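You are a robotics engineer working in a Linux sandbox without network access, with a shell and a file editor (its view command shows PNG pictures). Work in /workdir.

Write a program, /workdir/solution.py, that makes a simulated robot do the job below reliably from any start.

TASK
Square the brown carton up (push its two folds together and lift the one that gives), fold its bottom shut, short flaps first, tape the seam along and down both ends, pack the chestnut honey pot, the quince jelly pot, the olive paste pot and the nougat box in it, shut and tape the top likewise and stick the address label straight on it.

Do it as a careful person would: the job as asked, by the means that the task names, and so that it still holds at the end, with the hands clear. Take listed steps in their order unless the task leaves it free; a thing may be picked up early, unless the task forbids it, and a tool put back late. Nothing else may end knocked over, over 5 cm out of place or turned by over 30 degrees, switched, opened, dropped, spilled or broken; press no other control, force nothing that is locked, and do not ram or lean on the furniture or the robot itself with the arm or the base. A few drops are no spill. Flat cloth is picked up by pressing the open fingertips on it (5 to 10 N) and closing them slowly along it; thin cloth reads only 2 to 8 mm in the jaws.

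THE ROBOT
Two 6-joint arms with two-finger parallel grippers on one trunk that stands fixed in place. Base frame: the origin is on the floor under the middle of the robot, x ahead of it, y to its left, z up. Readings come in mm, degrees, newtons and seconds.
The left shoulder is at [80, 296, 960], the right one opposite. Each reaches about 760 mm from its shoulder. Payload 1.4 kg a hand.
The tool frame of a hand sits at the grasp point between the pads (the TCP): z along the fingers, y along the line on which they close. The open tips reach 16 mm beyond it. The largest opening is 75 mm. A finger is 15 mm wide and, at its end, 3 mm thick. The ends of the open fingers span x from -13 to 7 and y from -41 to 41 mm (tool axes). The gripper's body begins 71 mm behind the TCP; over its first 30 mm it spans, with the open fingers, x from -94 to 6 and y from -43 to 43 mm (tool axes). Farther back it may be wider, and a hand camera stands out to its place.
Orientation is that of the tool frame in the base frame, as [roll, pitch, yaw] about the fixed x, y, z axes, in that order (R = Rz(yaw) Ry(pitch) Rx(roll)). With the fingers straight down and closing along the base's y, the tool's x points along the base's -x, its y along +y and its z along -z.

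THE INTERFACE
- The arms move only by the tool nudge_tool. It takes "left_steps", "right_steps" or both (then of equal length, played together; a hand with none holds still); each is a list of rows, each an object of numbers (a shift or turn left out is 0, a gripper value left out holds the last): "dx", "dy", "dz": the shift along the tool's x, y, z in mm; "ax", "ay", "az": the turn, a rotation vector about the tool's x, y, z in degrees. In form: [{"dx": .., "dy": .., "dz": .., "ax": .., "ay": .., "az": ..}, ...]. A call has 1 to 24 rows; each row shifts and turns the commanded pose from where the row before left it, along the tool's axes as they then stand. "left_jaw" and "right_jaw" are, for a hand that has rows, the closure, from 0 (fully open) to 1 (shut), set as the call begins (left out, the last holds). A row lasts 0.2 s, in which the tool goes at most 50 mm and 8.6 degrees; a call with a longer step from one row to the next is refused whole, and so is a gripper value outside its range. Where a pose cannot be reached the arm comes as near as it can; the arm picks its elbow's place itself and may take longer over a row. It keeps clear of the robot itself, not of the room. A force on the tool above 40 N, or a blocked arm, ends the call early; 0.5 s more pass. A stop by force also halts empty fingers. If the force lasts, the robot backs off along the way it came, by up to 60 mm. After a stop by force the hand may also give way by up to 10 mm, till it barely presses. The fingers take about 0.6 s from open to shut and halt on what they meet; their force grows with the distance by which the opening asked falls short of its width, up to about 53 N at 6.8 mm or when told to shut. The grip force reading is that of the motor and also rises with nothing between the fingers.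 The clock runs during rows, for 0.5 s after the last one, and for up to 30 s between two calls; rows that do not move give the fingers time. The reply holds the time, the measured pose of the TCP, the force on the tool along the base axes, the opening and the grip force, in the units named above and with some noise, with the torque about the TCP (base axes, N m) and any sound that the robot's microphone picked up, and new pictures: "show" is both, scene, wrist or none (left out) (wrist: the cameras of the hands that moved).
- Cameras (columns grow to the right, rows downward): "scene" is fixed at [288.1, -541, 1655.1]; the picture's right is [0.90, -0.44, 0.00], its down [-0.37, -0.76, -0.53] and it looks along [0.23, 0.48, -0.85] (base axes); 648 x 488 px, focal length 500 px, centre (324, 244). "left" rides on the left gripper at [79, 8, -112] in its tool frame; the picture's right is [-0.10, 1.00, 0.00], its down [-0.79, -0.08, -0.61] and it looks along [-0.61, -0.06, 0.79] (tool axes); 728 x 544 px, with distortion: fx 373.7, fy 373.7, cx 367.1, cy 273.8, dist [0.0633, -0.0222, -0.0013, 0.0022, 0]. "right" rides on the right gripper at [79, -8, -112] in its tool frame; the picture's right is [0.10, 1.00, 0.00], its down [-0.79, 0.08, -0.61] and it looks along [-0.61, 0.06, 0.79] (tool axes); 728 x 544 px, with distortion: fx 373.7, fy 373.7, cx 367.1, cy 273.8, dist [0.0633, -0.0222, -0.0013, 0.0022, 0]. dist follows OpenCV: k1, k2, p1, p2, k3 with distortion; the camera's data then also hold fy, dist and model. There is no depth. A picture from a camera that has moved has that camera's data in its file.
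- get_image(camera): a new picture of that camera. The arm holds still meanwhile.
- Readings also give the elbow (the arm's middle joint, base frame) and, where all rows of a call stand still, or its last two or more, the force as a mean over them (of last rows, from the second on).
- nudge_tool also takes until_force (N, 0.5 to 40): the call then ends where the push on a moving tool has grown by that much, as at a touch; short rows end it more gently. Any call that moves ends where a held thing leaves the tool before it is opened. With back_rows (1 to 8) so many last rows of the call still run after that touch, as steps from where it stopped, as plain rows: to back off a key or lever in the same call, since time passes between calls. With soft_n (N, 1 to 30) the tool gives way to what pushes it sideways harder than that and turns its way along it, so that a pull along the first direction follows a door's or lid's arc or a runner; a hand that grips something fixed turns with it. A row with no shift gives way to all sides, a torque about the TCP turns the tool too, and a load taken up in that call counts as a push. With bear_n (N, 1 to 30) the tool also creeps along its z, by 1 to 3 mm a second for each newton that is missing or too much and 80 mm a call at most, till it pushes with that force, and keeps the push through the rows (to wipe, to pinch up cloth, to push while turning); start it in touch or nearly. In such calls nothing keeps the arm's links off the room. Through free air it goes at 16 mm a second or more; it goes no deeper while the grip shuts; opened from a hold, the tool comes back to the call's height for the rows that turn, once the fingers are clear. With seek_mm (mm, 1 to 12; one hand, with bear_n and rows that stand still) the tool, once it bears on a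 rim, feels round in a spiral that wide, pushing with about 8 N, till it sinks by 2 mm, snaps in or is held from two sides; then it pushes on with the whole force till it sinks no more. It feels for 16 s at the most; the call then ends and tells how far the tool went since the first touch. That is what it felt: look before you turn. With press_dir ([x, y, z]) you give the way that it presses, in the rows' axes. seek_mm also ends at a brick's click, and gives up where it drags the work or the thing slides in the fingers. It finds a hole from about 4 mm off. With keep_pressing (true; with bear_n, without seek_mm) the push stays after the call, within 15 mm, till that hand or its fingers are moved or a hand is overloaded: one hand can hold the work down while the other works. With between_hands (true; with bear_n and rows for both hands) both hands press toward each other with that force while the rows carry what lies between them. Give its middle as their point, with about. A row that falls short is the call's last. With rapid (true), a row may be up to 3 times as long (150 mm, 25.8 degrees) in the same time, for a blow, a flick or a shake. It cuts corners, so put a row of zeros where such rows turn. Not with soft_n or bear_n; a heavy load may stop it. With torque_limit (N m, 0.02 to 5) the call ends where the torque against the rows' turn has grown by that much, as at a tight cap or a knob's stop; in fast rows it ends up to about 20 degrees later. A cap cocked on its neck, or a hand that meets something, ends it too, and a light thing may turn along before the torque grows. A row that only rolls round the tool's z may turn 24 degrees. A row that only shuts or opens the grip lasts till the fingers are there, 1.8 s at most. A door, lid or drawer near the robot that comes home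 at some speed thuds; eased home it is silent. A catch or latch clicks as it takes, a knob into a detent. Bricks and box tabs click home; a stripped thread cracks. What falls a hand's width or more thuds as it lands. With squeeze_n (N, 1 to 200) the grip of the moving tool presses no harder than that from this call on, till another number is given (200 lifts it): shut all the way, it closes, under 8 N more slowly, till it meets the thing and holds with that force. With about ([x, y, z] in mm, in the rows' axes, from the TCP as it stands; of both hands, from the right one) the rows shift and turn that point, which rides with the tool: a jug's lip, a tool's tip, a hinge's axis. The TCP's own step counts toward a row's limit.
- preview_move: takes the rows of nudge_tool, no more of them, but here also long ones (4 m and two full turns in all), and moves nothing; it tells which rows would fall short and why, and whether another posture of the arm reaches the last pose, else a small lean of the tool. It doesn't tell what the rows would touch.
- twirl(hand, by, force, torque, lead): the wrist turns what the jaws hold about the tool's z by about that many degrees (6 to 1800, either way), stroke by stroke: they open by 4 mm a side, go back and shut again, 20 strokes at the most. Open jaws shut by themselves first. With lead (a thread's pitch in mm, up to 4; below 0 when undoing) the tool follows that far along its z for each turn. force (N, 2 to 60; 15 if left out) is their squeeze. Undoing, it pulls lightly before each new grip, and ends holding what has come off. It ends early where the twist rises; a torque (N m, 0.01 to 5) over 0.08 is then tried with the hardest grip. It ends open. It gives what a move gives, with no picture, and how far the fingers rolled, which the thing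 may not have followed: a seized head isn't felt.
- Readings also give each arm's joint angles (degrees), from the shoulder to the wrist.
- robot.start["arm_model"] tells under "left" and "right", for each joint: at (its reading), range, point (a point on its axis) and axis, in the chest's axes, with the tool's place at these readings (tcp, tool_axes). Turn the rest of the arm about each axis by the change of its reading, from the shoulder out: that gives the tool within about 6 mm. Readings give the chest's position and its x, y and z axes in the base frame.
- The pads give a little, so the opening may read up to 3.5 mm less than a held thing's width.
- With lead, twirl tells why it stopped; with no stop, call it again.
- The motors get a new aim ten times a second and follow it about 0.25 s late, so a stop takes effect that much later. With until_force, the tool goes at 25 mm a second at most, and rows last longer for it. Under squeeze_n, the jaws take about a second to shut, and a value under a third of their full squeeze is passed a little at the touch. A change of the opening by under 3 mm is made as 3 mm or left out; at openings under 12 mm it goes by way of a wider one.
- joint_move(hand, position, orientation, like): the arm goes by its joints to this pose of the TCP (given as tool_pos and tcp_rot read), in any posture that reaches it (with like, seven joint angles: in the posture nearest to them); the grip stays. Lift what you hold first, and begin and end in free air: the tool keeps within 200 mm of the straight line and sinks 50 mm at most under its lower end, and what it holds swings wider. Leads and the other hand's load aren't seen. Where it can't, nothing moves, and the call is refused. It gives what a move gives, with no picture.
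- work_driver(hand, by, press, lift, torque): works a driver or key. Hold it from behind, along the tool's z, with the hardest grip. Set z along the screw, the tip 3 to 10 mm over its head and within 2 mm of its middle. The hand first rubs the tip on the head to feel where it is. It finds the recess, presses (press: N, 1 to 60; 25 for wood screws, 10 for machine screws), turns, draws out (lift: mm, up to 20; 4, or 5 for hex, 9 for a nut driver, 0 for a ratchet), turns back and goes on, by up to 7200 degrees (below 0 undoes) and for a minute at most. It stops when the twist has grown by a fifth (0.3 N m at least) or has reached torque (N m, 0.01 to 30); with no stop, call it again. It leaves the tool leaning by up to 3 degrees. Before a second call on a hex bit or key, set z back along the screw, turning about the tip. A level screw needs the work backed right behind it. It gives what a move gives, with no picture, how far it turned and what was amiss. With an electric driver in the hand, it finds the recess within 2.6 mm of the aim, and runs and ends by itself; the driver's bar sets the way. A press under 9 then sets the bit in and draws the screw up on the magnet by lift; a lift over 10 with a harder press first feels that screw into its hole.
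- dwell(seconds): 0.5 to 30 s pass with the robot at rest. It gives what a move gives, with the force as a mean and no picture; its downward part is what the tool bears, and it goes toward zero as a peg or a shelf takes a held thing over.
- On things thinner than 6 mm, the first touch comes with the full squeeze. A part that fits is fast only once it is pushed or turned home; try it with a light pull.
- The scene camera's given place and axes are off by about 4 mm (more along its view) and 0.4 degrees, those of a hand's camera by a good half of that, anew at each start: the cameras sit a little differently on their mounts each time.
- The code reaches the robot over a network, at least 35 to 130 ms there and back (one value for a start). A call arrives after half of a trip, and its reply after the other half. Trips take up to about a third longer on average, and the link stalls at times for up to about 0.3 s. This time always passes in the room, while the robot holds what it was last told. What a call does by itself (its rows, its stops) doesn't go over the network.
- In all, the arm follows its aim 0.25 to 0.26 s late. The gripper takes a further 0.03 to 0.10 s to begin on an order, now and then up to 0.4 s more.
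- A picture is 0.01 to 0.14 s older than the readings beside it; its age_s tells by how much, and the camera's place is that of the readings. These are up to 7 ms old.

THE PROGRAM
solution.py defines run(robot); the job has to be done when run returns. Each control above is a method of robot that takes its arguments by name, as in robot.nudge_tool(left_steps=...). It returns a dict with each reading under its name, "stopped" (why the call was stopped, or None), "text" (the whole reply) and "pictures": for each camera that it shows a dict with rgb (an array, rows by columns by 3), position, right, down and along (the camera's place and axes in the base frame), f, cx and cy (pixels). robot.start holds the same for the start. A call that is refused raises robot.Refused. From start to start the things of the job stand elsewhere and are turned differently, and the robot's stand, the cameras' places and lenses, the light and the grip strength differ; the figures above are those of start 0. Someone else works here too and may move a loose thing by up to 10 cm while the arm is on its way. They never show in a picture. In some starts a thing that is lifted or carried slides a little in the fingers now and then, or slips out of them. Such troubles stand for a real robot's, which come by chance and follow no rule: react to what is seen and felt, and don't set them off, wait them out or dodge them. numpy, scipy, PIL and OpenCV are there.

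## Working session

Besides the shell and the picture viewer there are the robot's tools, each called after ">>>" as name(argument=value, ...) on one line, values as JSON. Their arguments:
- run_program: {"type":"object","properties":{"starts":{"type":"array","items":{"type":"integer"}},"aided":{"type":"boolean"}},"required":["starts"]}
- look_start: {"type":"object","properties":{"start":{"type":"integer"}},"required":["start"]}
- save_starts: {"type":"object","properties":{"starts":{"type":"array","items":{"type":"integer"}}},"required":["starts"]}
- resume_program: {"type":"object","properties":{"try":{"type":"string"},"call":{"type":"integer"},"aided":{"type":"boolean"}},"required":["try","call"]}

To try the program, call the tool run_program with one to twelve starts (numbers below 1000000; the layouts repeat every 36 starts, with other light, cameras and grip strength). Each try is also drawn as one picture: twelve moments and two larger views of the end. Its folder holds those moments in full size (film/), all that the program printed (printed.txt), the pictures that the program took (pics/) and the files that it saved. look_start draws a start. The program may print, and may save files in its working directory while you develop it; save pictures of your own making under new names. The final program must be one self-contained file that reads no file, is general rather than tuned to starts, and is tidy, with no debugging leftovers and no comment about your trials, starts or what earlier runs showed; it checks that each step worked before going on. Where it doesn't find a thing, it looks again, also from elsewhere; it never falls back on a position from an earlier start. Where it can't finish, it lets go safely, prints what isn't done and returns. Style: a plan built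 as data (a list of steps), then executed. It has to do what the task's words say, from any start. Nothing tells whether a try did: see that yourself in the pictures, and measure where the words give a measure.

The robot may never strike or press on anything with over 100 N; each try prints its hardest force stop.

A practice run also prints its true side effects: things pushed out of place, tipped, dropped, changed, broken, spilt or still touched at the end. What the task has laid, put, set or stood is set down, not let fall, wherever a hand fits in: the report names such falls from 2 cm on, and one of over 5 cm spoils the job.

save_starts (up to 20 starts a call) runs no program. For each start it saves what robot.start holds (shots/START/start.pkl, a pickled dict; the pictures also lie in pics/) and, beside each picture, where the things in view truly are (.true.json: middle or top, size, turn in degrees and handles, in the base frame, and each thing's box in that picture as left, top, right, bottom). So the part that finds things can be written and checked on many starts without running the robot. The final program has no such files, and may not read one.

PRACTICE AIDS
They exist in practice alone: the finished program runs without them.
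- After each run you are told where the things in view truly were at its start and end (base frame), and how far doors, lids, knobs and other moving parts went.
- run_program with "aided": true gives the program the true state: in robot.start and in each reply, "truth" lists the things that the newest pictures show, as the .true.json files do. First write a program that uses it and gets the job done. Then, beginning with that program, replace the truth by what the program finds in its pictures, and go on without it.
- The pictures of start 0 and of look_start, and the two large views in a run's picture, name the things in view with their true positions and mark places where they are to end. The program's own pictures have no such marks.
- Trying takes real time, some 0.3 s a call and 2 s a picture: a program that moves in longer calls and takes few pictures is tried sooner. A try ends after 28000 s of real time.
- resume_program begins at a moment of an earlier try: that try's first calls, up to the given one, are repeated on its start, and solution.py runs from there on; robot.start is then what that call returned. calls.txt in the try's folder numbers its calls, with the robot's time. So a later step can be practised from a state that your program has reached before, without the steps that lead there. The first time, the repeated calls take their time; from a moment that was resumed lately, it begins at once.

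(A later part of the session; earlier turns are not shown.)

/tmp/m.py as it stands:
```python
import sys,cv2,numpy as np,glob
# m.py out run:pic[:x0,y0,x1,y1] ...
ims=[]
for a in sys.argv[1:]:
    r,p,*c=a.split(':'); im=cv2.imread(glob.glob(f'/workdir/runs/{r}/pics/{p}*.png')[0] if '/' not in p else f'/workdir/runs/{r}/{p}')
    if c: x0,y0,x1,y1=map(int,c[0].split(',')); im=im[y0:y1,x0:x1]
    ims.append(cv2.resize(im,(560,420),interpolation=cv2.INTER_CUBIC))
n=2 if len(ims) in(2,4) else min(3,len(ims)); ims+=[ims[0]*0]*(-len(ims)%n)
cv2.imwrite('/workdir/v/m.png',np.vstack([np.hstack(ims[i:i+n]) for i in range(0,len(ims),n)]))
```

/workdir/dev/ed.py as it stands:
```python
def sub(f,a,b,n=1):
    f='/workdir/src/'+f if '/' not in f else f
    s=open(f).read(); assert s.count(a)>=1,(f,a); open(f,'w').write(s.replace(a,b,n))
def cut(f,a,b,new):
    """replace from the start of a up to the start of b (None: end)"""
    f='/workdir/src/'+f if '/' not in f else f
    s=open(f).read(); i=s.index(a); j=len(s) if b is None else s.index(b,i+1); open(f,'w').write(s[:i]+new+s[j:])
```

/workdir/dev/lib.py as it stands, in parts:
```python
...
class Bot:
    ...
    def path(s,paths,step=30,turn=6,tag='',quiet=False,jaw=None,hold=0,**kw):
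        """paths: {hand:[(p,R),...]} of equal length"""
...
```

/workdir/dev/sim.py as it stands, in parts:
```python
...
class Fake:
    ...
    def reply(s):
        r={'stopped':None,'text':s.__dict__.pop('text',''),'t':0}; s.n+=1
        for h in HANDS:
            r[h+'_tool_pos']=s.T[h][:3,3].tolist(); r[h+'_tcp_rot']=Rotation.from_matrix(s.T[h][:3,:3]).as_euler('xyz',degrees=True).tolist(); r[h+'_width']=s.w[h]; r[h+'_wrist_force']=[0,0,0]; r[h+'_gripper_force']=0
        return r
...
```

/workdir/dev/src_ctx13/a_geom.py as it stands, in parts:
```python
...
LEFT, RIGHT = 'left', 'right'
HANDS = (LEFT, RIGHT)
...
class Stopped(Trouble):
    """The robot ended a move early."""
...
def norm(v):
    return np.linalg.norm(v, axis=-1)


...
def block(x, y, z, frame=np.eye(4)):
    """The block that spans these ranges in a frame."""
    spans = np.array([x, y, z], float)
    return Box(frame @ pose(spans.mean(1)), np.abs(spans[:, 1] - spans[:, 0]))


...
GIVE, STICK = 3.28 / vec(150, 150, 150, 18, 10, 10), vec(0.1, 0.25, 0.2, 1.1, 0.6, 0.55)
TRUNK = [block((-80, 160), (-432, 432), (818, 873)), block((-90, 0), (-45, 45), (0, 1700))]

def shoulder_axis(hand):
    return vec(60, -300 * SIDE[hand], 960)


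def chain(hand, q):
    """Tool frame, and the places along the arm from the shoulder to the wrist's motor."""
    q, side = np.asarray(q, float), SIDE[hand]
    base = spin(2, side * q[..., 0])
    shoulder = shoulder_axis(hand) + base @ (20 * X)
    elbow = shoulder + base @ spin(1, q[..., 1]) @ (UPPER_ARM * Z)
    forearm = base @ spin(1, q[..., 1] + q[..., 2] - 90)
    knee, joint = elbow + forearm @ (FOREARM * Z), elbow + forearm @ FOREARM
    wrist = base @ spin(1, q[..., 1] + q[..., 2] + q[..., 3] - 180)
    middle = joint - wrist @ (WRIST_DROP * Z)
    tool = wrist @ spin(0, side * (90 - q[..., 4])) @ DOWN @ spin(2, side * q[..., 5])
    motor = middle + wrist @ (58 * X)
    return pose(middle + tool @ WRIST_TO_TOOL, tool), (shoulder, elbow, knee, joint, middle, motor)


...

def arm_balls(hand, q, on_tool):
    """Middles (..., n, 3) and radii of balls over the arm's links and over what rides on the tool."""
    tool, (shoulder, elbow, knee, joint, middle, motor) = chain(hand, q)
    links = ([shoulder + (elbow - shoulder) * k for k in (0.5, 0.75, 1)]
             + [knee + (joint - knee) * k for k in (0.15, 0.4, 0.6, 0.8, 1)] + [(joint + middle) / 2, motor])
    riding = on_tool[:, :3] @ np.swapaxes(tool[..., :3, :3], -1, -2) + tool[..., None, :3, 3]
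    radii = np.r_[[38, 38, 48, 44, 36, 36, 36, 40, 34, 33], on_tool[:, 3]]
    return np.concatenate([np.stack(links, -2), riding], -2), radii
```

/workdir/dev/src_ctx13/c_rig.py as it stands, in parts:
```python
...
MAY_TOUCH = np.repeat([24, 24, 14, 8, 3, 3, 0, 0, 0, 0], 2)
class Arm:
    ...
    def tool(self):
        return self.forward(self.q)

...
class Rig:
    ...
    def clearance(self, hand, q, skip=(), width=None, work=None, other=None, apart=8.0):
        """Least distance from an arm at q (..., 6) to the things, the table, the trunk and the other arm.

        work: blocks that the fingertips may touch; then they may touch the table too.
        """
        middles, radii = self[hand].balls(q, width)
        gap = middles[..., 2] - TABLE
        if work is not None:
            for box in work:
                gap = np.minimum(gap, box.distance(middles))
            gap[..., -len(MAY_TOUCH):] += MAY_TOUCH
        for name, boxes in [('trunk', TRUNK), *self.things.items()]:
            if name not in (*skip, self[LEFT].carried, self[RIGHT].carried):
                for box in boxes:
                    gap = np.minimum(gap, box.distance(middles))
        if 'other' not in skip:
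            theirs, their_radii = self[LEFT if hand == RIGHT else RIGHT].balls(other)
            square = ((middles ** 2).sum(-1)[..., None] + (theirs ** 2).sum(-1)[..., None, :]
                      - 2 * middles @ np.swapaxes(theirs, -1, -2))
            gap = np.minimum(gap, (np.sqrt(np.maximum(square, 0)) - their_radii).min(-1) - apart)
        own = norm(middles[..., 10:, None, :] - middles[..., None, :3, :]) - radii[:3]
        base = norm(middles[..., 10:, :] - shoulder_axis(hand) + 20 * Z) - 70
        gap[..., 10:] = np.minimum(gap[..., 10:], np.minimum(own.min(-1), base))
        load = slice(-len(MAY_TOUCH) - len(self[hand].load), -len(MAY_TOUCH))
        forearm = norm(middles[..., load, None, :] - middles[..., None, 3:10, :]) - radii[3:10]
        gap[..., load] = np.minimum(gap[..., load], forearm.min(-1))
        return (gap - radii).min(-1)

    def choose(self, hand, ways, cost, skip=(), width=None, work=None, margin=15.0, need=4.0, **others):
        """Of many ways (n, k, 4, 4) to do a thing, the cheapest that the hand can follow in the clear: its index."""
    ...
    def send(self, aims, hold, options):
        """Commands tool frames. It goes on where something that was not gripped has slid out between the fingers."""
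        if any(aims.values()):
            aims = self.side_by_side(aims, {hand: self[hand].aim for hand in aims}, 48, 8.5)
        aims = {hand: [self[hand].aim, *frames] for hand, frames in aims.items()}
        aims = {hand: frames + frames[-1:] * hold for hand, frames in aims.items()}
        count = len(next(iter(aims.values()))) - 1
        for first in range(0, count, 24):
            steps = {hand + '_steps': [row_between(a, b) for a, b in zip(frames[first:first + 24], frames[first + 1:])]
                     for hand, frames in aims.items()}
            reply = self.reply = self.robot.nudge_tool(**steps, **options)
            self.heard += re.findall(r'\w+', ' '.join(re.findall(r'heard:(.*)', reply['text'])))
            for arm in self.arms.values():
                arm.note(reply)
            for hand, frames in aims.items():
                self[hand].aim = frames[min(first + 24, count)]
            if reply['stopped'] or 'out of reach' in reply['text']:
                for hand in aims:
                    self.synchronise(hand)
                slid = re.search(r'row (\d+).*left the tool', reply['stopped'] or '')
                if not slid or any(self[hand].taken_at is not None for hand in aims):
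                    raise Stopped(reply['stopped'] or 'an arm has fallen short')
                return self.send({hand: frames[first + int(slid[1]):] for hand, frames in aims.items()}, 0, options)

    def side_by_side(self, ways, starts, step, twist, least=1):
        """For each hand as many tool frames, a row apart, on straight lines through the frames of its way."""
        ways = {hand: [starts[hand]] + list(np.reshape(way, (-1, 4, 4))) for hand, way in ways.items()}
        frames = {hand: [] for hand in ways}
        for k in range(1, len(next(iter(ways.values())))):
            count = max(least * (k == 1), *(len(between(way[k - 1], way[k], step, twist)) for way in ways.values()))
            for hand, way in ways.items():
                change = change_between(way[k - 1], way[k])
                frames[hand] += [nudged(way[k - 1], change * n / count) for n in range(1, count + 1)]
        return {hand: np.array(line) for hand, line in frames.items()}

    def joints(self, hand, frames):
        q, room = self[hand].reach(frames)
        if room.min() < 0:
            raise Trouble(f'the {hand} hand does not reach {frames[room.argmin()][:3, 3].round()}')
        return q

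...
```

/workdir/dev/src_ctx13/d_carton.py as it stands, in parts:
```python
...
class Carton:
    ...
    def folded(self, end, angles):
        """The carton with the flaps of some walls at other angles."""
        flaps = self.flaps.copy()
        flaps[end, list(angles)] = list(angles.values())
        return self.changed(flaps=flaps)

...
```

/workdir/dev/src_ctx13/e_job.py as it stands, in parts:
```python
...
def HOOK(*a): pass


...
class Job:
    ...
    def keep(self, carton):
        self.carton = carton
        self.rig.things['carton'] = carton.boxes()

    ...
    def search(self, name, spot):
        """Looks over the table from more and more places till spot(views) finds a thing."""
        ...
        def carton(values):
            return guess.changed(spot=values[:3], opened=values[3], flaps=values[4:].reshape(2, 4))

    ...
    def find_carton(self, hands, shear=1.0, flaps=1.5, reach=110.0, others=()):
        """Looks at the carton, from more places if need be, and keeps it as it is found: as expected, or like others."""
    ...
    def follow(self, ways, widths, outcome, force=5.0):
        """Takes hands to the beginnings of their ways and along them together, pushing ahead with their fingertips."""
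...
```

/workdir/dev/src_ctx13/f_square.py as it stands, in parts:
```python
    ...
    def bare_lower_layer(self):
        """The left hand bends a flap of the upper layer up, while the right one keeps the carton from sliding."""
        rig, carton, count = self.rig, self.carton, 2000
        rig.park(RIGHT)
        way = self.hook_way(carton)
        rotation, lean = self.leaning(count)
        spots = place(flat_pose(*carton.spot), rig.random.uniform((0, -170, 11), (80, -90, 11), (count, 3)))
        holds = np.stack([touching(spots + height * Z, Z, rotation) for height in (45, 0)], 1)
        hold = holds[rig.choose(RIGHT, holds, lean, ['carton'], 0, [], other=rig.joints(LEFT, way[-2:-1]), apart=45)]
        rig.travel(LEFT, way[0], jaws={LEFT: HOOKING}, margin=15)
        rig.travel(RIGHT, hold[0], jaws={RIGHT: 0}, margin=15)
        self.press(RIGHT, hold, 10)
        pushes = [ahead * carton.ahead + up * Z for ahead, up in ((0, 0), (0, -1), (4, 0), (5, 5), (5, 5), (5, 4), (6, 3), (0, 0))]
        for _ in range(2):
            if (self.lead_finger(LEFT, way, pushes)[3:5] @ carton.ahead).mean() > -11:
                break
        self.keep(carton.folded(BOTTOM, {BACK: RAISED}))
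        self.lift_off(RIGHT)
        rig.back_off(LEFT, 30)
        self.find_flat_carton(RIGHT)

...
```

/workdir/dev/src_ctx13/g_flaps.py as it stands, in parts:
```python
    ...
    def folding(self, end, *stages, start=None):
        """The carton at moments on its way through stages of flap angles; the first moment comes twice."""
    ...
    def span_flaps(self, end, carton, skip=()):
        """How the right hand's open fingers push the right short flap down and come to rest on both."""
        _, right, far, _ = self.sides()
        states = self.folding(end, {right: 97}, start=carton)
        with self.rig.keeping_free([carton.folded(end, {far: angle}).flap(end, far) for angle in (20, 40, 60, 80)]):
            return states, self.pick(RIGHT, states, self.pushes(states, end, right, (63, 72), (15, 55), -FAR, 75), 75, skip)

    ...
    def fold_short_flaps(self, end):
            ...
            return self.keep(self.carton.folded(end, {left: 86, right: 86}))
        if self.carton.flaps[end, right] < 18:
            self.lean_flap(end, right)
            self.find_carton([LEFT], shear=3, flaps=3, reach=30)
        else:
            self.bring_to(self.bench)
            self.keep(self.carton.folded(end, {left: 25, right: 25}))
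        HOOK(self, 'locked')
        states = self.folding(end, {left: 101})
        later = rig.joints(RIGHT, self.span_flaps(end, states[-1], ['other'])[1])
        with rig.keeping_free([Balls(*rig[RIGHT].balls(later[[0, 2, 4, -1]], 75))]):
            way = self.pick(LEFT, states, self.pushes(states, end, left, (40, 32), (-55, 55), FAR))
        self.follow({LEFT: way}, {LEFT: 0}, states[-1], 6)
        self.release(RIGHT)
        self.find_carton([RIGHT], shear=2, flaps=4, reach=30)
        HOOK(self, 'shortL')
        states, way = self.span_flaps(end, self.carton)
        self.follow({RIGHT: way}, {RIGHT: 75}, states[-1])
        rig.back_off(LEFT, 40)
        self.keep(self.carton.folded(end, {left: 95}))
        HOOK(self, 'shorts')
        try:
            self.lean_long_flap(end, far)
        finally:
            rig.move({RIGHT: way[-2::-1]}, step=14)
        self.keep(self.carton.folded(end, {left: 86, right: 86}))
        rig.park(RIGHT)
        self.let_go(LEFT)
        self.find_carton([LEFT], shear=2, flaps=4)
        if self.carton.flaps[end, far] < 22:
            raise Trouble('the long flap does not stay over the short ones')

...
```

```bash
cd /workdir; sed 's/  */ /g; s/\[ /[/g' runs/088_start37/log.txt | grep -B20 "STOP#155" | cut -c1-110 | grep -v "^ off"; sed -n '128,157p' runs/088_start37/calls.txt | awk '{printf "%s:%s:%s ",$1,$2,substr($4,1,3)}'; ls runs/088_start37/pics | grep png | tr '\n' ' ' | tail -c 700
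```

```text
RETRY an arm has fallen short
right [14.4 9.2 18.6] [337.4 -73.9 885.7] [87.2 28.9 -39.6] [25. -9.9 -96.3]
slide [422.1 -78.4 -0.6] [443.2 -64.1 3.7] 27
olive paste pot [26.9 34.1 0.7] -7.0 0 1
gone 13
olive paste pot [17. 25.8 1.2] 7.0 0 1
gone 12
olive paste pot [15.5 34.3 2. ] -3.0 0 1
gone 11
 grasp [-0.5 0.7 0.4 -0.1 0.2 0.4] 49.7
off [-0.3 -0.9 -0.2 0.1 0.4 0.3] [0.2 -0.3 -0.6]
aside olive paste pot [430.7 354.4]
left [28.6 24. 0. ] [403.1 -23.7 747. ] [-0.1 -0. -100. ] [-0.1 -0. -100. ]
right [40.1 20.4 0. ] [427.8 -276.8 747. ] [-0. 0. -100.] [-0. 0. -100.]
 l tip [-139.6 -121.9 8.7] miss [-0.8 1.2 0.8] F [-0.7 -2.4 -0.7]
 l tip [-137.4 -123.8 1.4] miss [2. 3. 0.1] F [-2.1 3. 3.9]
 l tip [-126.9 -119.9 3.2] miss [-2. -0.8 0.3] F [-8.3 6.5 1.4]
 l tip [-118.3 -113.5 23.2] miss [-9.9 -7.2 -8.4] F [-2.6 0.2 -5.8]
 l tip [-111.5 -113.1 40.7] miss [-12.5 -7.6 -9.5] F [-4. 0.5 -6.1]
 l tip [-101. -115.5 61.4] miss [-14.1 -5.2 -12.7] F [-1.6 4. -6.5]
 STOP#155 stopped in row 4 (right hand): the force on the tool passed its limit at 40 N (the readings are from
128:221.2:nud 129:222.4:nud 130:223.6:nud 131:224.7:nud 132:225.9:nud 133:227.1:nud 134:228.3:nud 135:229.5:nud 136:231.1:nud 137:231.2:get 138:233.4:nud 139:233.5:get 140:236.9:nud 141:239.6:nud 142:242.6:nud 143:243.8:nud 144:246.2:nud 145:247.4:nud 146:248.2:nud 147:249.4:nud 148:250.6:nud 149:251.9:nud 150:253.0:nud 151:254.2:nud 152:255.4:nud 153:256.8:nud 154:258.2:nud 155:259.4:nud 156:260.2:joi 157:261.8:nud eft.png 018_left.png 021_left.png 023_left.png 026_left.png 028_left.png 032_right.png 035_right.png 037_right.png 039_right.png 043_right.png 045_right.png 048_right.png 050_right.png 055_left.png 057_left.png 060_left.png 064_right.png 066_right.png 067_scene.png 069_right.png 070_scene.png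 071_scene.png 075_left.png 093_scene.png 095_left.png 096_scene.png 097_scene.png 099_left.png 111_scene.png 114_left.png 118_left.png 119_scene.png 121_left.png 122_scene.png 124_left.png 125_scene.png 142_scene.png 145_left.png 161_scene.png 163_left.png 190_scene.png 193_left.png 194_scene.png 196_left.png 211_scene.png 213_left.png 214_scene.png 216_left.png 228_scene.png 229_left.png 230_right.png 
```

```bash
cd /workdir; python - <<'E'
import sys; sys.path.insert(0,'dev')
from ed import *
sub('a_geom.py','TRUNK = [block((-80, 160), (-432, 432), (818, 873))','TRUNK = [block((-80, 165), (-432, 432), (805, 873))')
sub('a_geom.py','motor = middle + wrist @ (58 * X)','motor = middle + wrist @ (68 * X)')
cut('a_geom.py','def arm_balls',None,'''UPPER, LOWER, RIDING = slice(0, 4), slice(4, 11), slice(11, None)


def arm_balls(hand, q, on_tool):
    """Middles (..., n, 3) and radii of balls over the upper arm, the lower arm and what rides on the tool."""
    tool, (shoulder, elbow, knee, joint, middle, motor) = chain(hand, q)
    links = ([shoulder + (elbow - shoulder) * k for k in (0.3, 0.5, 0.75, 1)]
             + [knee + (joint - knee) * k for k in (0.15, 0.4, 0.6, 0.8, 1)] + [(joint + middle) / 2, motor])
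    riding = on_tool[:, :3] @ np.swapaxes(tool[..., :3, :3], -1, -2) + tool[..., None, :3, 3]
    radii = np.r_[[42, 38, 40, 62, 44, 36, 36, 36, 44, 34, 39], on_tool[:, 3]]
    return np.concatenate([np.stack(links, -2), riding], -2), radii
''')
cut('c_rig.py','        own = norm(middles[..., 10:','        return (gap - radii).min(-1)','''        for which in HANDS:
            base = norm(middles - shoulder_axis(which) + 20 * Z) - 73
            gap[..., UPPER.stop:] = np.minimum(gap, base)[..., UPPER.stop:]
        load = slice(-len(MAY_TOUCH) - len(self[hand].load), -len(MAY_TOUCH))
        for part, links in ((RIDING, UPPER), (load, LOWER)):
            own = norm(middles[..., part, None, :] - middles[..., None, links, :]) - radii[links]
            gap[..., part] = np.minimum(gap[..., part], own.min(-1))
''')
cut('c_rig.py','''        """Commands tool frames. It goes''','        if any(aims.values())','''        """Commands tool frames. It goes on after a row that fell a little short, and after a loose thing left the fingers."""
''')
cut('c_rig.py',"                slid = re.search(",'    def side_by_side','''                slid = re.search(r'row (\\d+).*left the tool', reply['stopped'] or '')
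                short = re.search(r'\\(row (\\d+):.*?short by ([\\d.]+) mm', reply['text'])
                if slid and all(self[hand].taken_at is None for hand in aims):
                    done = first + int(slid[1])
                elif short and not reply['stopped'] and float(short[2]) < 13:
                    done = first + int(short[1]) + 1
                else:
                    raise Stopped(reply['stopped'] or 'an arm has fallen short')
                return self.send({hand: frames[done:] for hand, frames in aims.items()}, 0, options)

''')
sub('f_square.py','''for height in (45, 0)], 1)
        hold = holds[rig.choose(RIGHT, holds, lean, ['carton'], 0, [], other=rig.joints(LEFT, way[-2:-1]), apart=45)]''','''for height in (45, 0, 0, 0)], 1)
        hooking = rig.joints(LEFT, way[[0, 0, 2, -2]])
        hold = holds[rig.choose(RIGHT, holds, lean, ['carton'], 0, [], other=hooking, apart=25)][:2]''')
# flaps
sub('g_flaps.py','(63, 72), (15, 55)','(70, 72), (15, 55)')
sub('g_flaps.py','self.folding(end, {left: 101})','self.folding(end, {left: 99})')
sub('g_flaps.py','(40, 32), (-55, 55)','(33, 37), (-55, 55)')
sub('g_flaps.py','self.follow({LEFT: way}, {LEFT: 0}, states[-1], 6)','self.follow({LEFT: way}, {LEFT: 0}, states[-1], 0)')
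sub('g_flaps.py','''        self.keep(self.carton.folded(end, {left: 95}))
        HOOK(self, 'shorts')
        try:
''','''        self.keep(self.carton.folded(end, {left: 95}))
        HOOK(self, 'shorts')
        try:
            self.find_carton([LEFT], shear=2, flaps=2, reach=40)
''')
E
python dev/build.py; cat src/i_tape.py src/j_label.py
```

```text
    # ---- the tape

    def find_gun(self):
        rig, views = self.rig, [self.rig.picture('scene')]
        for y in (-520, -400, -640, -250):
            gun = spot_gun(views) if self.gun is None else self.gun
            target = vec(450, y, TABLE) if gun is None else place(gun, (-140, 45, 0))
            views += filter(None, [rig.look(RIGHT, target, vec(0.3, (y + 520) / 400, -1), 330)])
            self.gun = spot_gun(views)
            if self.gun is not None and len(views) > 1:
                rig.things['gun'], self.views = gun_boxes(self.gun), views
                return
        raise Trouble('the tape gun is not to be seen')

    def turn_gun(self, goal):
        """Takes the gun by its handle and slides it over the table till it lies at the goal."""
        rig, random, count = self.rig, self.rig.random, 2000
        lean, along = random.uniform(-35, 35, count), random.uniform(-270, -195, count)
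        grips = gun_grasp(lean, random.choice([0, 180], count), along)
        ways = np.array([self.gun, self.gun, *between(self.gun, goal, 30, 12), goal]) @ grips[:, None]
        ways[:, [0, -1]] = ways[:, [0, -1]] @ pose(-55 * Z)
        way = ways[rig.choose(RIGHT, ways, 0.5 * np.abs(lean) + 0.3 * np.abs(along + 215), ['gun'], 55, [])]
        if not 17 < self.grasp(RIGHT, way[0], way[1], 55, 30) < 26:
            raise Trouble('the gun\'s handle is not in the fingers')
        rig.move({RIGHT: way[2:-1]}, twist=4)
        rig.settle({RIGHT: way[-2]})
        self.gun, rig.things['gun'] = goal, gun_boxes(goal)
        self.let_go(RIGHT, 55)

    def return_gun(self):
        """Lays the gun as it lay before it was used."""
        for _ in range(3):
            self.find_gun()
            off = change_between(self.gun @ GUN_MIDDLE, self.gun_home @ GUN_MIDDLE)
            if norm(off[:3]) < 20 and norm(off[3:]) < 10:
                return
            self.turn_gun(self.gun_home)
        raise Trouble('the gun is not back in its place')

    def take_gun(self):
        """Takes the gun with the hand's camera toward the roller; turns it first if the wrist can't get round."""
        rig = self.rig
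        for _ in range(3):
            self.find_gun()
            self.gun_home = self.gun if self.gun_home is None else self.gun_home
            if rig[RIGHT].reach(self.gun @ GUN_HOLD)[1] > 8:
                break
            moves, far = table_moves(place(self.gun, (-215, 32, 0)), 120, 30, range(0, 91, 5))
            goals = moves @ self.gun
            outlines = GUN_OUTLINE @ np.swapaxes(goals[:, :3, :3], 1, 2) + goals[:, None, :3, 3]
            gap = np.min([apart(outlines, corners) for corners in self.screens('gun')], 0)
            cost = (0.3 * far + 10 * np.maximum(16 - rig[RIGHT].reach(goals @ GUN_HOLD)[1], 0) + np.maximum(70 - gap, 0)
                    + np.maximum(self.front + 10 - outlines[..., 0].min(1), 0))
            print('turn', change_between(self.gun @ GUN_MIDDLE, goals[cost.argmin()] @ GUN_MIDDLE), gap[cost.argmin()].round())
            self.turn_gun(goals[cost.argmin()])
        if not 17 < self.grasp(RIGHT, self.gun @ GUN_HOLD @ pose(-50 * Z), self.gun @ GUN_HOLD, 55, 200) < 26:
            raise Trouble('the gun\'s handle is not in the fingers')
        rig[RIGHT].carry('gun', gun_balls(GUN_IN_HAND))
        rig.shift(RIGHT, 60 * Z, step=10)

    def hold_shut(self, shut):
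        """The left hand's open fingers press both long flaps down, near the seam's left end."""
        rig, seam, count = self.rig, seam_of(shut), 600
        slant, flip = rig.random.uniform(10, 55, (count, 1, 1)), rig.random.choice([-1, 1], (count, 1, 1))
        rotation = axes(-Z * cos(slant) - seam[:3, 0] * sin(slant), y=seam[:3, 1] * flip)
        ways = touching(place(seam, [(199, 0, height) for height in (85, 40, 0)]), Z, rotation)
        way = self.pick(LEFT, [self.carton, shut, shut], (ways, np.abs(slant.ravel() - 35)), 60)
        rig.travel(LEFT, way[0], jaws={LEFT: 75}, margin=15)
        rig.guide(LEFT, TIP)
        rig.glide({LEFT: way[0]})
        rig.glide({LEFT: way[1]}, step=7)
        rig.glide({LEFT: way[2]}, {LEFT: -6 * Z}, jaws={LEFT: 44}, squeeze_n=30)
        rig.glide({LEFT: way[2]}, {LEFT: -12 * Z})
        self.keep(shut)

    def holding(self, row, by=0.0):
        """The right hand's frame for a row of the stroke, shifted along the seam."""
        seam = seam_of(self.carton)
        return gun_at(place(seam, (row[0] + by, 0, row[1])), seam[:3, 0], float(row[2])) @ GUN_HOLD

    def roll(self, rows, by=0.0):
        along = seam_of(self.carton)[:3, 0]
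        for row in rows:
            missed = self.rig.glide({RIGHT: self.holding(row, by)}, {RIGHT: row[3] * along - row[4] * Z})[RIGHT]
            HOOK(self, row, missed)
            if abs(missed[:3] @ along) > 28:
                raise Trouble('the gun is held up')

    def roll_up_to_wall(self, rows):
        """Goes through rows and on till the roller bears on the end wall. Tells how far along the seam it went on."""
        self.roll(rows[:-1])
        return rows[-1][3] * self.rig.feel(RIGHT, self.holding(rows[-1]), rows[-1][3] * seam_of(self.carton)[:3, 0])

    def beside_seam(self, end, need):
        """How the left fingertips come to hold the carton down where the gun can pass them; and the shut carton."""
        rig, count, shut = self.rig, 5000, self.carton.folded(end, dict.fromkeys(range(4), 90))
        rotation, lean = self.leaning(count, 0.6, vec(0.1, -0.4, -1))
        spots = place(seam_of(shut), rig.random.uniform((150, -70, 0), (200, -45, 0), (count, 3)))
        ways = np.stack([touching(spots + height * Z, Z, rotation) for height in (34, 0, 0, 0)], 1)
        passing = np.array([*map(self.holding, STROKE['round the edge'][:2] + STROKE['cut'][::3])])
        with rig.keeping_free([box for frame in passing for box in gun_boxes(frame @ GUN_IN_HAND)]):
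            return ways[rig.choose(LEFT, ways, 0.2 * lean, ['carton'], 0, shut.boxes(), 25, need,
                                   other=rig.joints(RIGHT, passing))], shut

    def tape(self, holding_way):
        """Rolls the tape up the right end, along the seam and down the left end, and cuts it there.

        Tells whether it has stayed in one piece till then.
        """
        rig = self.rig
        rig.travel(RIGHT, self.holding(STROKE['to the end'][0]), step=25, twist=6)
        rig.guide(RIGHT, GUN_IN_HAND[:3, 3])
        rig.heard.clear()
        wall = self.roll_up_to_wall(STROKE['to the end'])
        self.roll(STROKE['up'] + STROKE['onto the top'], wall)
        self.roll(STROKE['along'])
        self.lift_off(LEFT)
        rig.park(LEFT)
        self.roll(STROKE['on'])
        rig.travel(LEFT, holding_way[0], jaws={LEFT: 0}, margin=15)
        self.press(LEFT, holding_way[:2], 12)
        wall = self.roll_up_to_wall(STROKE['round the edge'])
        self.roll(STROKE['down'], wall)
        torn = rig.heard.count('snap')
        for row in STROKE['cut']:
            self.roll([row], wall)
            if rig.heard.count('snap') > torn:
                break
        self.roll([(258, -42, row[2] - 3, 0, 0), (275, -37, 35, 0, 0)], wall)
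        self.lift_off(LEFT)
        rig.park(LEFT)
        rig.shift(RIGHT, 90 * Z)
        print('rips', rig.heard.count('rip'), torn, rig.heard.count('snap'))
        return not torn

    def put_gun(self):
        rig, frame = self.rig, self.gun @ GUN_HOLD
        rig.travel(RIGHT, shifted(frame, 50 * Z), step=25, twist=6)
        rig.guide(RIGHT, GUN_IN_HAND[:3, 3])
        for height in (25, 8, -2):
            rig.glide({RIGHT: shifted(frame, height * Z)})
        rig[RIGHT].carry()
        rig.move({RIGHT: frame}, jaws={RIGHT: 55}, hold=3)
        rig.back_off(RIGHT, 70)

    def seal(self, end):
        if end not in self.taped:
            try:
                holding_way, shut = self.beside_seam(end, 10)
            except NoRoom:
                self.bring_to(self.bench - (10, 15), 0)
                holding_way, shut = self.beside_seam(end, 2)
            self.take_gun()
            self.hold_shut(shut)
            if self.tape(holding_way):
                self.taped.add(end)
            self.put_gun()
            self.find_carton([RIGHT], shear=0.3, flaps=2)
        if end not in self.taped or not all(map(self.tape_shows, HANDS)):
            self.taped.discard(end)
            raise Trouble('the tape does not run along the seam and down both ends')

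    def tape_shows(self, hand):
        """Whether the tape is seen to run down the end wall on a hand's side."""
        rig, frame = self.rig, seam_of(self.carton)
        if hand == LEFT:
            frame = frame @ pose((LENGTH + 2 * CARD) * X, spin(2, 180))
        leg, moves = [(0, y, z) for z in (-10, -20) for y in (-8, 8)], frame @ pose(np.outer(range(-10, 11, 5), Y))
        for sight in (vec(1, 0, -1), vec(1, .5, -.7), vec(1, -.5, -.7)):
            view = rig.look(hand, frame[:3, 3], frame[:3, :3] @ sight, 260)
            shows = view is not None and match([view], [('tape', leg, 1)], moves).max() > 0.55
            HOOK(self, 'taped', [view], frame)
            print('tape seen', hand, view and match([view], [('tape', leg, 1)], moves).max().round(2))
            if shows:
                break
        rig.park(hand)
        return shows

    # ---- the label

    def keep_label(self, frame):
        self.label = frame
        self.rig.things.update(feeder=[box.moved(frame) for box in FEEDER], label=[LABEL.moved(frame)])

    def label_way(self, carton, need=4.0, count=6000):
        """How the left hand draws the label off and lays it on the carton: its way, its grip and the label's place."""
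        rig, random = self.rig, self.rig.random
        dip, swing, flip = random.uniform(0, 18, count), random.uniform(-50, 50, count), random.choice([-1, 1], count)
        grips = by_tip(15 * X, spin(2, swing) @ spin(1, dip) @ axes(np.tile(X, (count, 1)), y=np.outer(flip, Z)))
        goals = seam_of(carton) @ pose(171 * X + np.outer(random.choice([-33, 33], count), Y), spin(2, 180))
        laying = [pose((x, 0, height), spin(1, 36)) @ pose(-15 * X)
                  for x, height in ((50, 105), (50, 75), (36, 60), (27, 45), (22, 30), (20, 17))]
        drawing = [pose((x, 0, height)) for x, height in ((-40, 0), (0, 0), (-25, 8), (-45, 70))]
        ways = np.stack([self.label @ move @ grips for move in drawing] + [goals @ move @ grips for move in laying], 1)
        k = rig.choose(LEFT, ways, dip + 0.3 * np.abs(swing), ['feeder', 'label', 'carton'], 14,
                       carton.boxes() + rig.things['feeder'], need=need)
        print('label', rig.chosen, dip[k].round(), swing[k].round())
        return ways[k], grips[k], goals[k]

    def clear_feeder(self):
        """Looks at the label, and slides the carton away from it if the hand has no room between them."""
        rig = self.rig
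        rig.park(RIGHT)
        self.views = [view for sight in (vec(.5, 0, -1), vec(1, -.3, -.6))
                      if (view := rig.look(LEFT, place(self.label, 40 * X), self.label[:3, :3] @ sight, 250))]
        self.keep_label(self.search('label', spot_label))
        middles = [self.stand_near(self.bench + (-10, -by), (620, 440)) for by in (60, 110)]
        states = [self.carton] + [self.carton.placed(middle, self.sides()[0], SEAM) for middle in middles]

        def tried(state):
            self.label_way(state, 4 if state is states[-1] else 11)
            return state
        self.bring_to(first_possible(tried, states).frame[:2, 3])
        rig.park(RIGHT)

    def stick_label(self):
        """The left hand draws the label off its feeder and lays it on a top flap; the right one presses it on."""
        rig, count = self.rig, 4000
        self.clear_feeder()
        way, grip, goal = self.label_way(self.carton)
        self.grasp(LEFT, way[0], way[1], 24, 30)
        rig.move({LEFT: way[2:4]}, step=5)
        rig[LEFT].carry('label', block((40, 115), (-38, 38), (-40, 0), inverse(grip)).balls(20))
        rig.travel(LEFT, way[4], step=25, twist=6)
        rig[LEFT].carry()
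        self.label, rig.things['label'] = goal, []
        rig.guide(LEFT, TIP)
        for frame in way[4:]:
            rig.glide({LEFT: frame})
        rotation, lean = self.leaning(count)
        dabs = np.stack([touching(place(goal, (x, 0, 0)), Z, rotation) for x in (62, 96, 19)], 1)
        later = rig.joints(LEFT, np.array([way[-1], shifted(way[-1], -50 * goal[:3, 0]), rig[LEFT].forward(HOME)]))
        dabs = dabs[rig.choose(RIGHT, dabs, lean, ['carton'], 0, self.carton.boxes(), other=later)]
        rig.travel(RIGHT, shifted(dabs[0], 40 * Z), jaws={RIGHT: 0}, margin=15)
        self.press(RIGHT, [shifted(dabs[0], 20 * Z), dabs[0]], 9)
        rig.grip(LEFT, 10, hold=5)
        rig.glide({LEFT: shifted(way[-1], -50 * goal[:3, 0])}, step=4)
        rig.park(LEFT)
        for dab in dabs[1:]:
            self.lift_off(RIGHT, 20)
            self.press(RIGHT, [shifted(dab, 20 * Z), dab], 9)
        self.lift_off(RIGHT)

    def check_label(self):
        rig = self.rig
        views = [view for sight in (-Z, vec(.5, 0, -1)) if (view := rig.look(RIGHT, place(self.label, 57 * X), sight, 260))]
        HOOK(self, 'taped', views, self.label)
        guess = [*self.label[:2, 3], yaw_of(self.label[:3, 0]), self.label[2, 3]]
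        fit = Fit(label_shape, guess, (10, 10, 6, 2), views, 36, gap=7)
        print('label seen', round(fit.quality, 2), fit.values - guess)
        if fit.quality < 0.6 or abs(fit.values[2] - guess[2]) > 10:
            raise Trouble('the label is not seen to lie straight on the carton')

    def clear_hands(self):
        for hand in HANDS:
            self.rig.park(hand)
```

```bash
cd /workdir; for s in 46 53 56; do echo "-- $s"; awk '/^>> 23/{p=1} p' runs/088_start$s/log.txt | sed 's/  */ /g; s/\[ /[/g' | cut -c1-200 | grep -v "^>>"; grep "^== 22" runs/088_start$s/log.txt;  grep " fit " runs/088_start$s/log.txt | tail -1; done; grep -n -A28 "^def label_shape" src/d_things.py; grep -n "^LABEL\|^FEEDER" -A1 src/d_things.py
```

```text
-- 46
label [15.4 15.5 24.7] 10.0 11.0
label [24. 15. 24.8] 17.0 5.0
 grasp [0. 0.8 -0.8 0.1 0.2 0.1] 0.4
 [end] #942 !address labe[430,-104,826] y-148 t0 C[329,-167,772] y121 t90 lw90 bT90 fT90 lT90
== 23 call 942 t1733.5
label seen 1.0 [0.4 4.3 1.3 -0. ]
 [end] #947 C[329,-167,772] y121 t90 lw90 bT90 fT90 lT90 rT90
== 24 call 947 t1739.8
 [end] #950 C[329,-167,772] y121 t90 lw90 bT90 fT90 lT90 rT90
== 25 call 950 t1744.2
== 22 call 902 t1658.9
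   #878 v2 fit [ 398.9 -122.8 -149. ] o90 B[90 90 90 90] T[90 90 90 90] q0.85/108
-- 53
label [14.5 27.3 20.6] 15.0 -19.0
label [14. 27.7 20.9] 16.0 -17.0
 grasp [0.3 0.2 0.9 0.1 -0.4 0.2] 0.3
 [end] #1095 !address labe[447,-108,826] y-152 t0 fB90 C[354,-167,772] y122 t90 lw90 bT90 fT90 lT90
== 23 call 1095 t1947.7
label seen 0.99 [-0.6 2. -4. -0.4]
 [end] #1100 C[354,-167,772] y122 t90 lw90 bT90 fT90 lT90 rT90
== 24 call 1100 t1952.3
 [end] #1103 C[354,-167,772] y122 t90 lw90 bT90 fT90 lT90 rT90
== 25 call 1103 t1956.3
== 22 call 1055 t1875.1
   #1031 v2 fit [ 419.5 -121.5 -148.3] o90 B[90 90 90 90] T[90 90 90 90] q0.87/122
-- 56
label [14.6 27.3 26.7] 18.0 -29.0
label [14.3 26. 26.6] 17.0 -30.0
 grasp [0.5 0.8 -0.2 0. -0. 0.2] 0.4
 [end] #962 !address labe[383,-139,826] y-157 t0 C[345,-163,772] y121 t90 lw90 bT90 fT90 lT90
== 23 call 962 t1752.2
label seen 0.99 [3. 1.2 -7.9 -0.6]
 [end] #967 C[345,-163,772] y121 t90 lw90 bT90 fT90 lT90 rT90
== 24 call 967 t1757.5
 [end] #970 C[345,-163,772] y121 t90 lw90 bT90 fT90 lT90 rT90
== 25 call 970 t1761.0
== 22 call 922 t1673.9
   #898 v2 fit [ 419.3 -119.9 -149.4] o90 B[90 90 90 90] T[90 90 90 90] q0.99/122
128:def label_shape(values):
129-    return {'white': [LABEL.moved(flat_pose(*values)).corners()]}
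130-
131-
132-def spot_label(views):
133-    """The frame of the label on its feeder; None if it does not show."""
134-    middle = vec(560, 100, TABLE + LABEL_HEIGHT)
135-    frames = table_moves(middle, 330, 8, range(-56, 57, 8))[0] @ pose(middle - 70 * X)
136-    around = [(x, y, 0) for x in (50, 75, 100, 128) for y in (-49, 49)] + [(128, y, 0) for y in (-20, 20)]
137-    score = match(views, [('white', [(x, y, 0) for x in (8, 40, 75, 105) for y in (-30, 30)], 0.5), ('dark', around, 0.5)],
138-                  frames)
139-    if score.max() < 0.6:
140-        return None
141-    guess = frames[score.argmax()]
142-    fit = Fit(label_shape, [*guess[:2, 3], yaw_of(guess[:3, 0]), middle[2]], (12, 12, 6, 2), views, 16, gap=7)
143-    return flat_pose(*fit.values) if fit.quality > 0.5 else None
123:LABEL_HEIGHT = 75.0
124:LABEL = block((0, 115), (-38, 38), (-0.2, 0))
125:FEEDER = [block((33, 142), (-59, 59), (-LABEL_HEIGHT, -1)), block((24, 33), (-50, 50), (-6, -1))]
126-
```

```bash
cd /workdir; sed 's/  */ /g; s/\[ /[/g' runs/088_start53/log.txt | grep -B12 -A10 "does not stay where" | cut -c1-150; sed -n 1,62p src/d_things.py; grep -h "^gone" runs/088_*/log.txt | awk '{printf "%s ",$2}'
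```

```text
off [2.2 -2.6 0.3 -0.5 -0.6 -0. ] [-3.8 6.5 -0.2]
 [end] #732 bB90 lB90 rB90 C[315,-105,772] y122 t90 !quince jelly[381,-86,759] y-154 t6 lw90 bT-0 fT1 lT-22 rT-22
== 13 call 732 t1301.9
>> 14 pack the olive paste pot 2682s
olive paste pot [17.6 10.3 14.1] 1.0 0 1
gone 17
olive paste pot [15.1 10.4 13.7] 0.0 0 1
gone 13
olive paste pot [15.2 10.2 14.6] 0.0 0 1
gone 17
olive paste pot [16.8 10. 15. ] 1.0 0 1
gone 16
RETRY the olive paste pot does not stay where it is seen
 #752 v3 fit [381.2 -59.1 -148.4] o90 B[90 90 90 90] T[1 -21 -1 -22] q0.92/192
olive paste pot [18.1 10.2 14.3] 0.0 0 1
gone 5
 grasp [-1.6 -0. -0.1 -0.3 0.3 0.1] 51.3
off [4.8 -8.2 -3.3 -1.7 -0.7 -0.1] [-4.2 6.6 1.2]
 [end] #779 bB90 lB90 rB90 C[315,-105,772] y122 t90 lw90 !olive paste [388,-33,759] y-148 t7 bT-0 fT1 lT-22 rT-22
== 14 call 779 t1380.9
>> 15 pack the nougat box 2807s
nougat box [29.3 6.1 26.8] -1.0 0 1
gone 2


# ---------------------------------------------------------------- the tape gun

# Own axes: from the roller's middle, x from the handle to the roller, z up as it lies on the table.
ROLLER, GUN_HEIGHT = 12.0, 29.0
GUN_MIDDLE = pose((-141, 50, 0))
GUN_OUTLINE = np.vstack([drum(-104.5, 59, 54, [0], 12), drum(0, 0, ROLLER, [0], 6), [(-294, 32, 0)]])
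HANDLE = block((-294, -166), (22, 42), (-16, 16))


def gun_shape(frame):
    return {'tape': [place(frame, drum(-104.5, 59, 54, (-24, 24)))],
            'red': [place(frame, drum(-104.5, 59, 37, (24, 25))), HANDLE.moved(frame).corners()]}


def gun_boxes(frame):
    roll = [Box(frame @ flat_pose(-104.5, 59, yaw, 0), (104, 60, 58)) for yaw in (0, 60, 120)]
    return roll + [HANDLE.moved(frame), block((-100, 12), (-12, 28), (-29, 25), frame),
                   block((-177, -100), (5, 45), (-29, -25), frame)]


def gun_balls(frame):
    balls = ([(x, y, z, 28) for x, y, z in drum(-104.5, 59, 28, [0], 6)] + [(x, 32, 0, 17) for x in range(-280, -160, 28)]
             + [(x, y, z, 14) for x, y in ((0, 0), (-22, 14), (-50, 12)) for z in (-14, 14)])
    return np.c_[place(frame, np.array(balls)[:, :3]), np.array(balls)[:, 3]]


def gun_grasp(lean, roll=180.0, along=-190.0):
    """The tool frame on the handle, in the gun's axes."""
    return pose(np.multiply.outer(along, X) + 32 * Y, spin(1, -lean) @ DOWN @ spin(2, roll))


GUN_HOLD = gun_grasp(15)
GUN_IN_HAND = inverse(GUN_HOLD)


def gun_at(point, way, lean):
    """The gun with its roller at a point, set to roll along a level way, its handle leaning ahead from upright."""
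    return pose(point, axes(np.cross(Z, way), -Z) @ spin(2, lean))


def spot_gun(views):
    """The frame of the gun that lies on the table; None if it does not show."""
    hub = pose((-104.5, 59, 0))
    frames = table_moves(vec(450, -300, TABLE), 450, 8)[0] @ flat_pose(450, -300, 0, TABLE + GUN_HEIGHT)
    score = match(views, [('red', drum(0, 0, 25, [25], 8), 0.5), ('tape', drum(0, 0, 46, [24], 12), 0.5)], frames)
    frames = frames[score.argmax()] @ pose(rotation=spin(2, np.arange(0.0, 360, 3))) @ inverse(hub)
    turned_score = match(views, [('red', [(x, 32, 16) for x in range(-285, -170, 12)], 1)], frames)
    if min(score.max(), turned_score.max()) < 0.55:
        return None
    guess = frames[turned_score.argmax()]
    fit = Fit(lambda v: gun_shape(flat_pose(*v, guess[2, 3])), [*guess[:2, 3], yaw_of(guess[:3, 0])], (12, 12, 4), views, 16)
    return flat_pose(*fit.values, guess[2, 3]) if fit.quality > 0.4 else None


# ---------------------------------------------------------------- the goods

HONEY, QUINCE, OLIVE, NOUGAT = GOODS = ('chestnut honey pot', 'quince jelly pot', 'olive paste pot', 'nougat box')
TINTS = {HONEY: ('yellow', 'tape'), QUINCE: ('white', 'red'), OLIVE: ('table', 'olive'), NOUGAT: ('blue', 'blue')}
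SLOTS = {HONEY: (-79, 16), QUINCE: (-32, -16), OLIVE: (15, 16), NOUGAT: (76, -21)}

13 12 11 3 3 4 5 5 3 5 4 91 4 2 6 7 2 1 5 3 5 17 13 17 16 5 2 5 2 29 2 4 4 4 1 15 13 7 3 2 3 2 2 2 3 
```

```bash
cd /workdir; sed -n 63,104p src/d_things.py; ls runs/088_start53/pics | grep -E "^7[6-9].*png" | tr '\n' ' '; grep -i "olive" runs/088_start53/log.txt | grep -o "olive paste \[[^]]*\]" | head -3
```

```text
def good_at(name, x, y, yaw=0.0, floor=TABLE):
    kind, size = (Box, (60, 40, 70)) if name == NOUGAT else (Drum, (52, 52, 66))
    return kind(flat_pose(x, y, yaw, floor + size[2] / 2), size)


def good_shape(name, frame):
    if name == NOUGAT:
        return {'blue': [Box(frame, (60, 40, 70)).corners()]}
    lid = place(frame, drum(0, 0, 24, (22, 33)))
    return {'other': [place(frame, drum(0, 0, 26, (-29, 17))), lid], TINTS[name][0]: [lid]}


def top_shows(name, views, frame):
    """How well the top of a good shows at about this frame: 1 at best."""
    return match(views, [(TINTS[name][0], drum(0, 0, 14, [33], 8), 1)], table_moves(frame[:3, 3], 25, 5)[0] @ frame).max()


def spot_good(name, views, about, reach, screens):
    """A good that stands within reach of a place; None if it does not show there."""
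    (top, side), ring = TINTS[name], drum(0, 0, 22, (-22, 6), 12)
    frames = table_moves(about, reach, 6)[0] @ good_at(name, *about[:2]).frame
    score = match(views, [(top, drum(0, 0, 17, [33], 8), 0.35), (side, np.c_[ring, unit(ring * (1, 1, 0))], 0.65)], frames)
    if score.max() < 0.45:
        return None
    frame = frames[score.argmax()]
    if name == NOUGAT:
        frames = table_moves(frame[:3, 3], 15, 3, range(0, 180, 6))[0] @ frame
        inside = [(x, y, z) for x in (-25, 0, 25) for y in (-15, 15) for z in (-30, 35)]
        frame = frames[match(views, [('blue', inside, 1)], frames).argmax()]
    fit = Fit(lambda v: good_shape(name, good_at(name, *v).frame), [*frame[:2, 3], yaw_of(frame[:3, 0])], (8, 8, 10),
              views, 16, {'other': screens}, gap=5)
    return good_at(name, *fit.values)


# ---------------------------------------------------------------- the table and the leaflet on it

def table_edge(views, outward, distances, along):
    """How far out in a direction the table shows."""
    points = np.outer(distances, outward)[:, None] + np.outer(along, np.abs(np.cross(outward, Z))) + TABLE * Z
    bare = sum(view.sample('table', points) for view in views) > 0.5 * sum(view.sees(points) * 1 for view in views)
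    return distances[bare.mean(1) > 0.25].max(initial=distances[0])
772_scene.png 774_left.png 775_scene.png 777_left.png 778_scene.png 780_left.png 781_scene.png 783_left.png 784_scene.png 788_scene.png 790_left.png 792_right.png 795_scene.png 797_left.png 799_left.png olive paste [524,357,753]
olive paste [388,-33,759]
olive paste [425,-92,759]
```

```bash
cd /workdir; python /tmp/m.py 088_start37:114 088_start37:118 088_start37:121 088_start37:119
```

```text
(no output)
```

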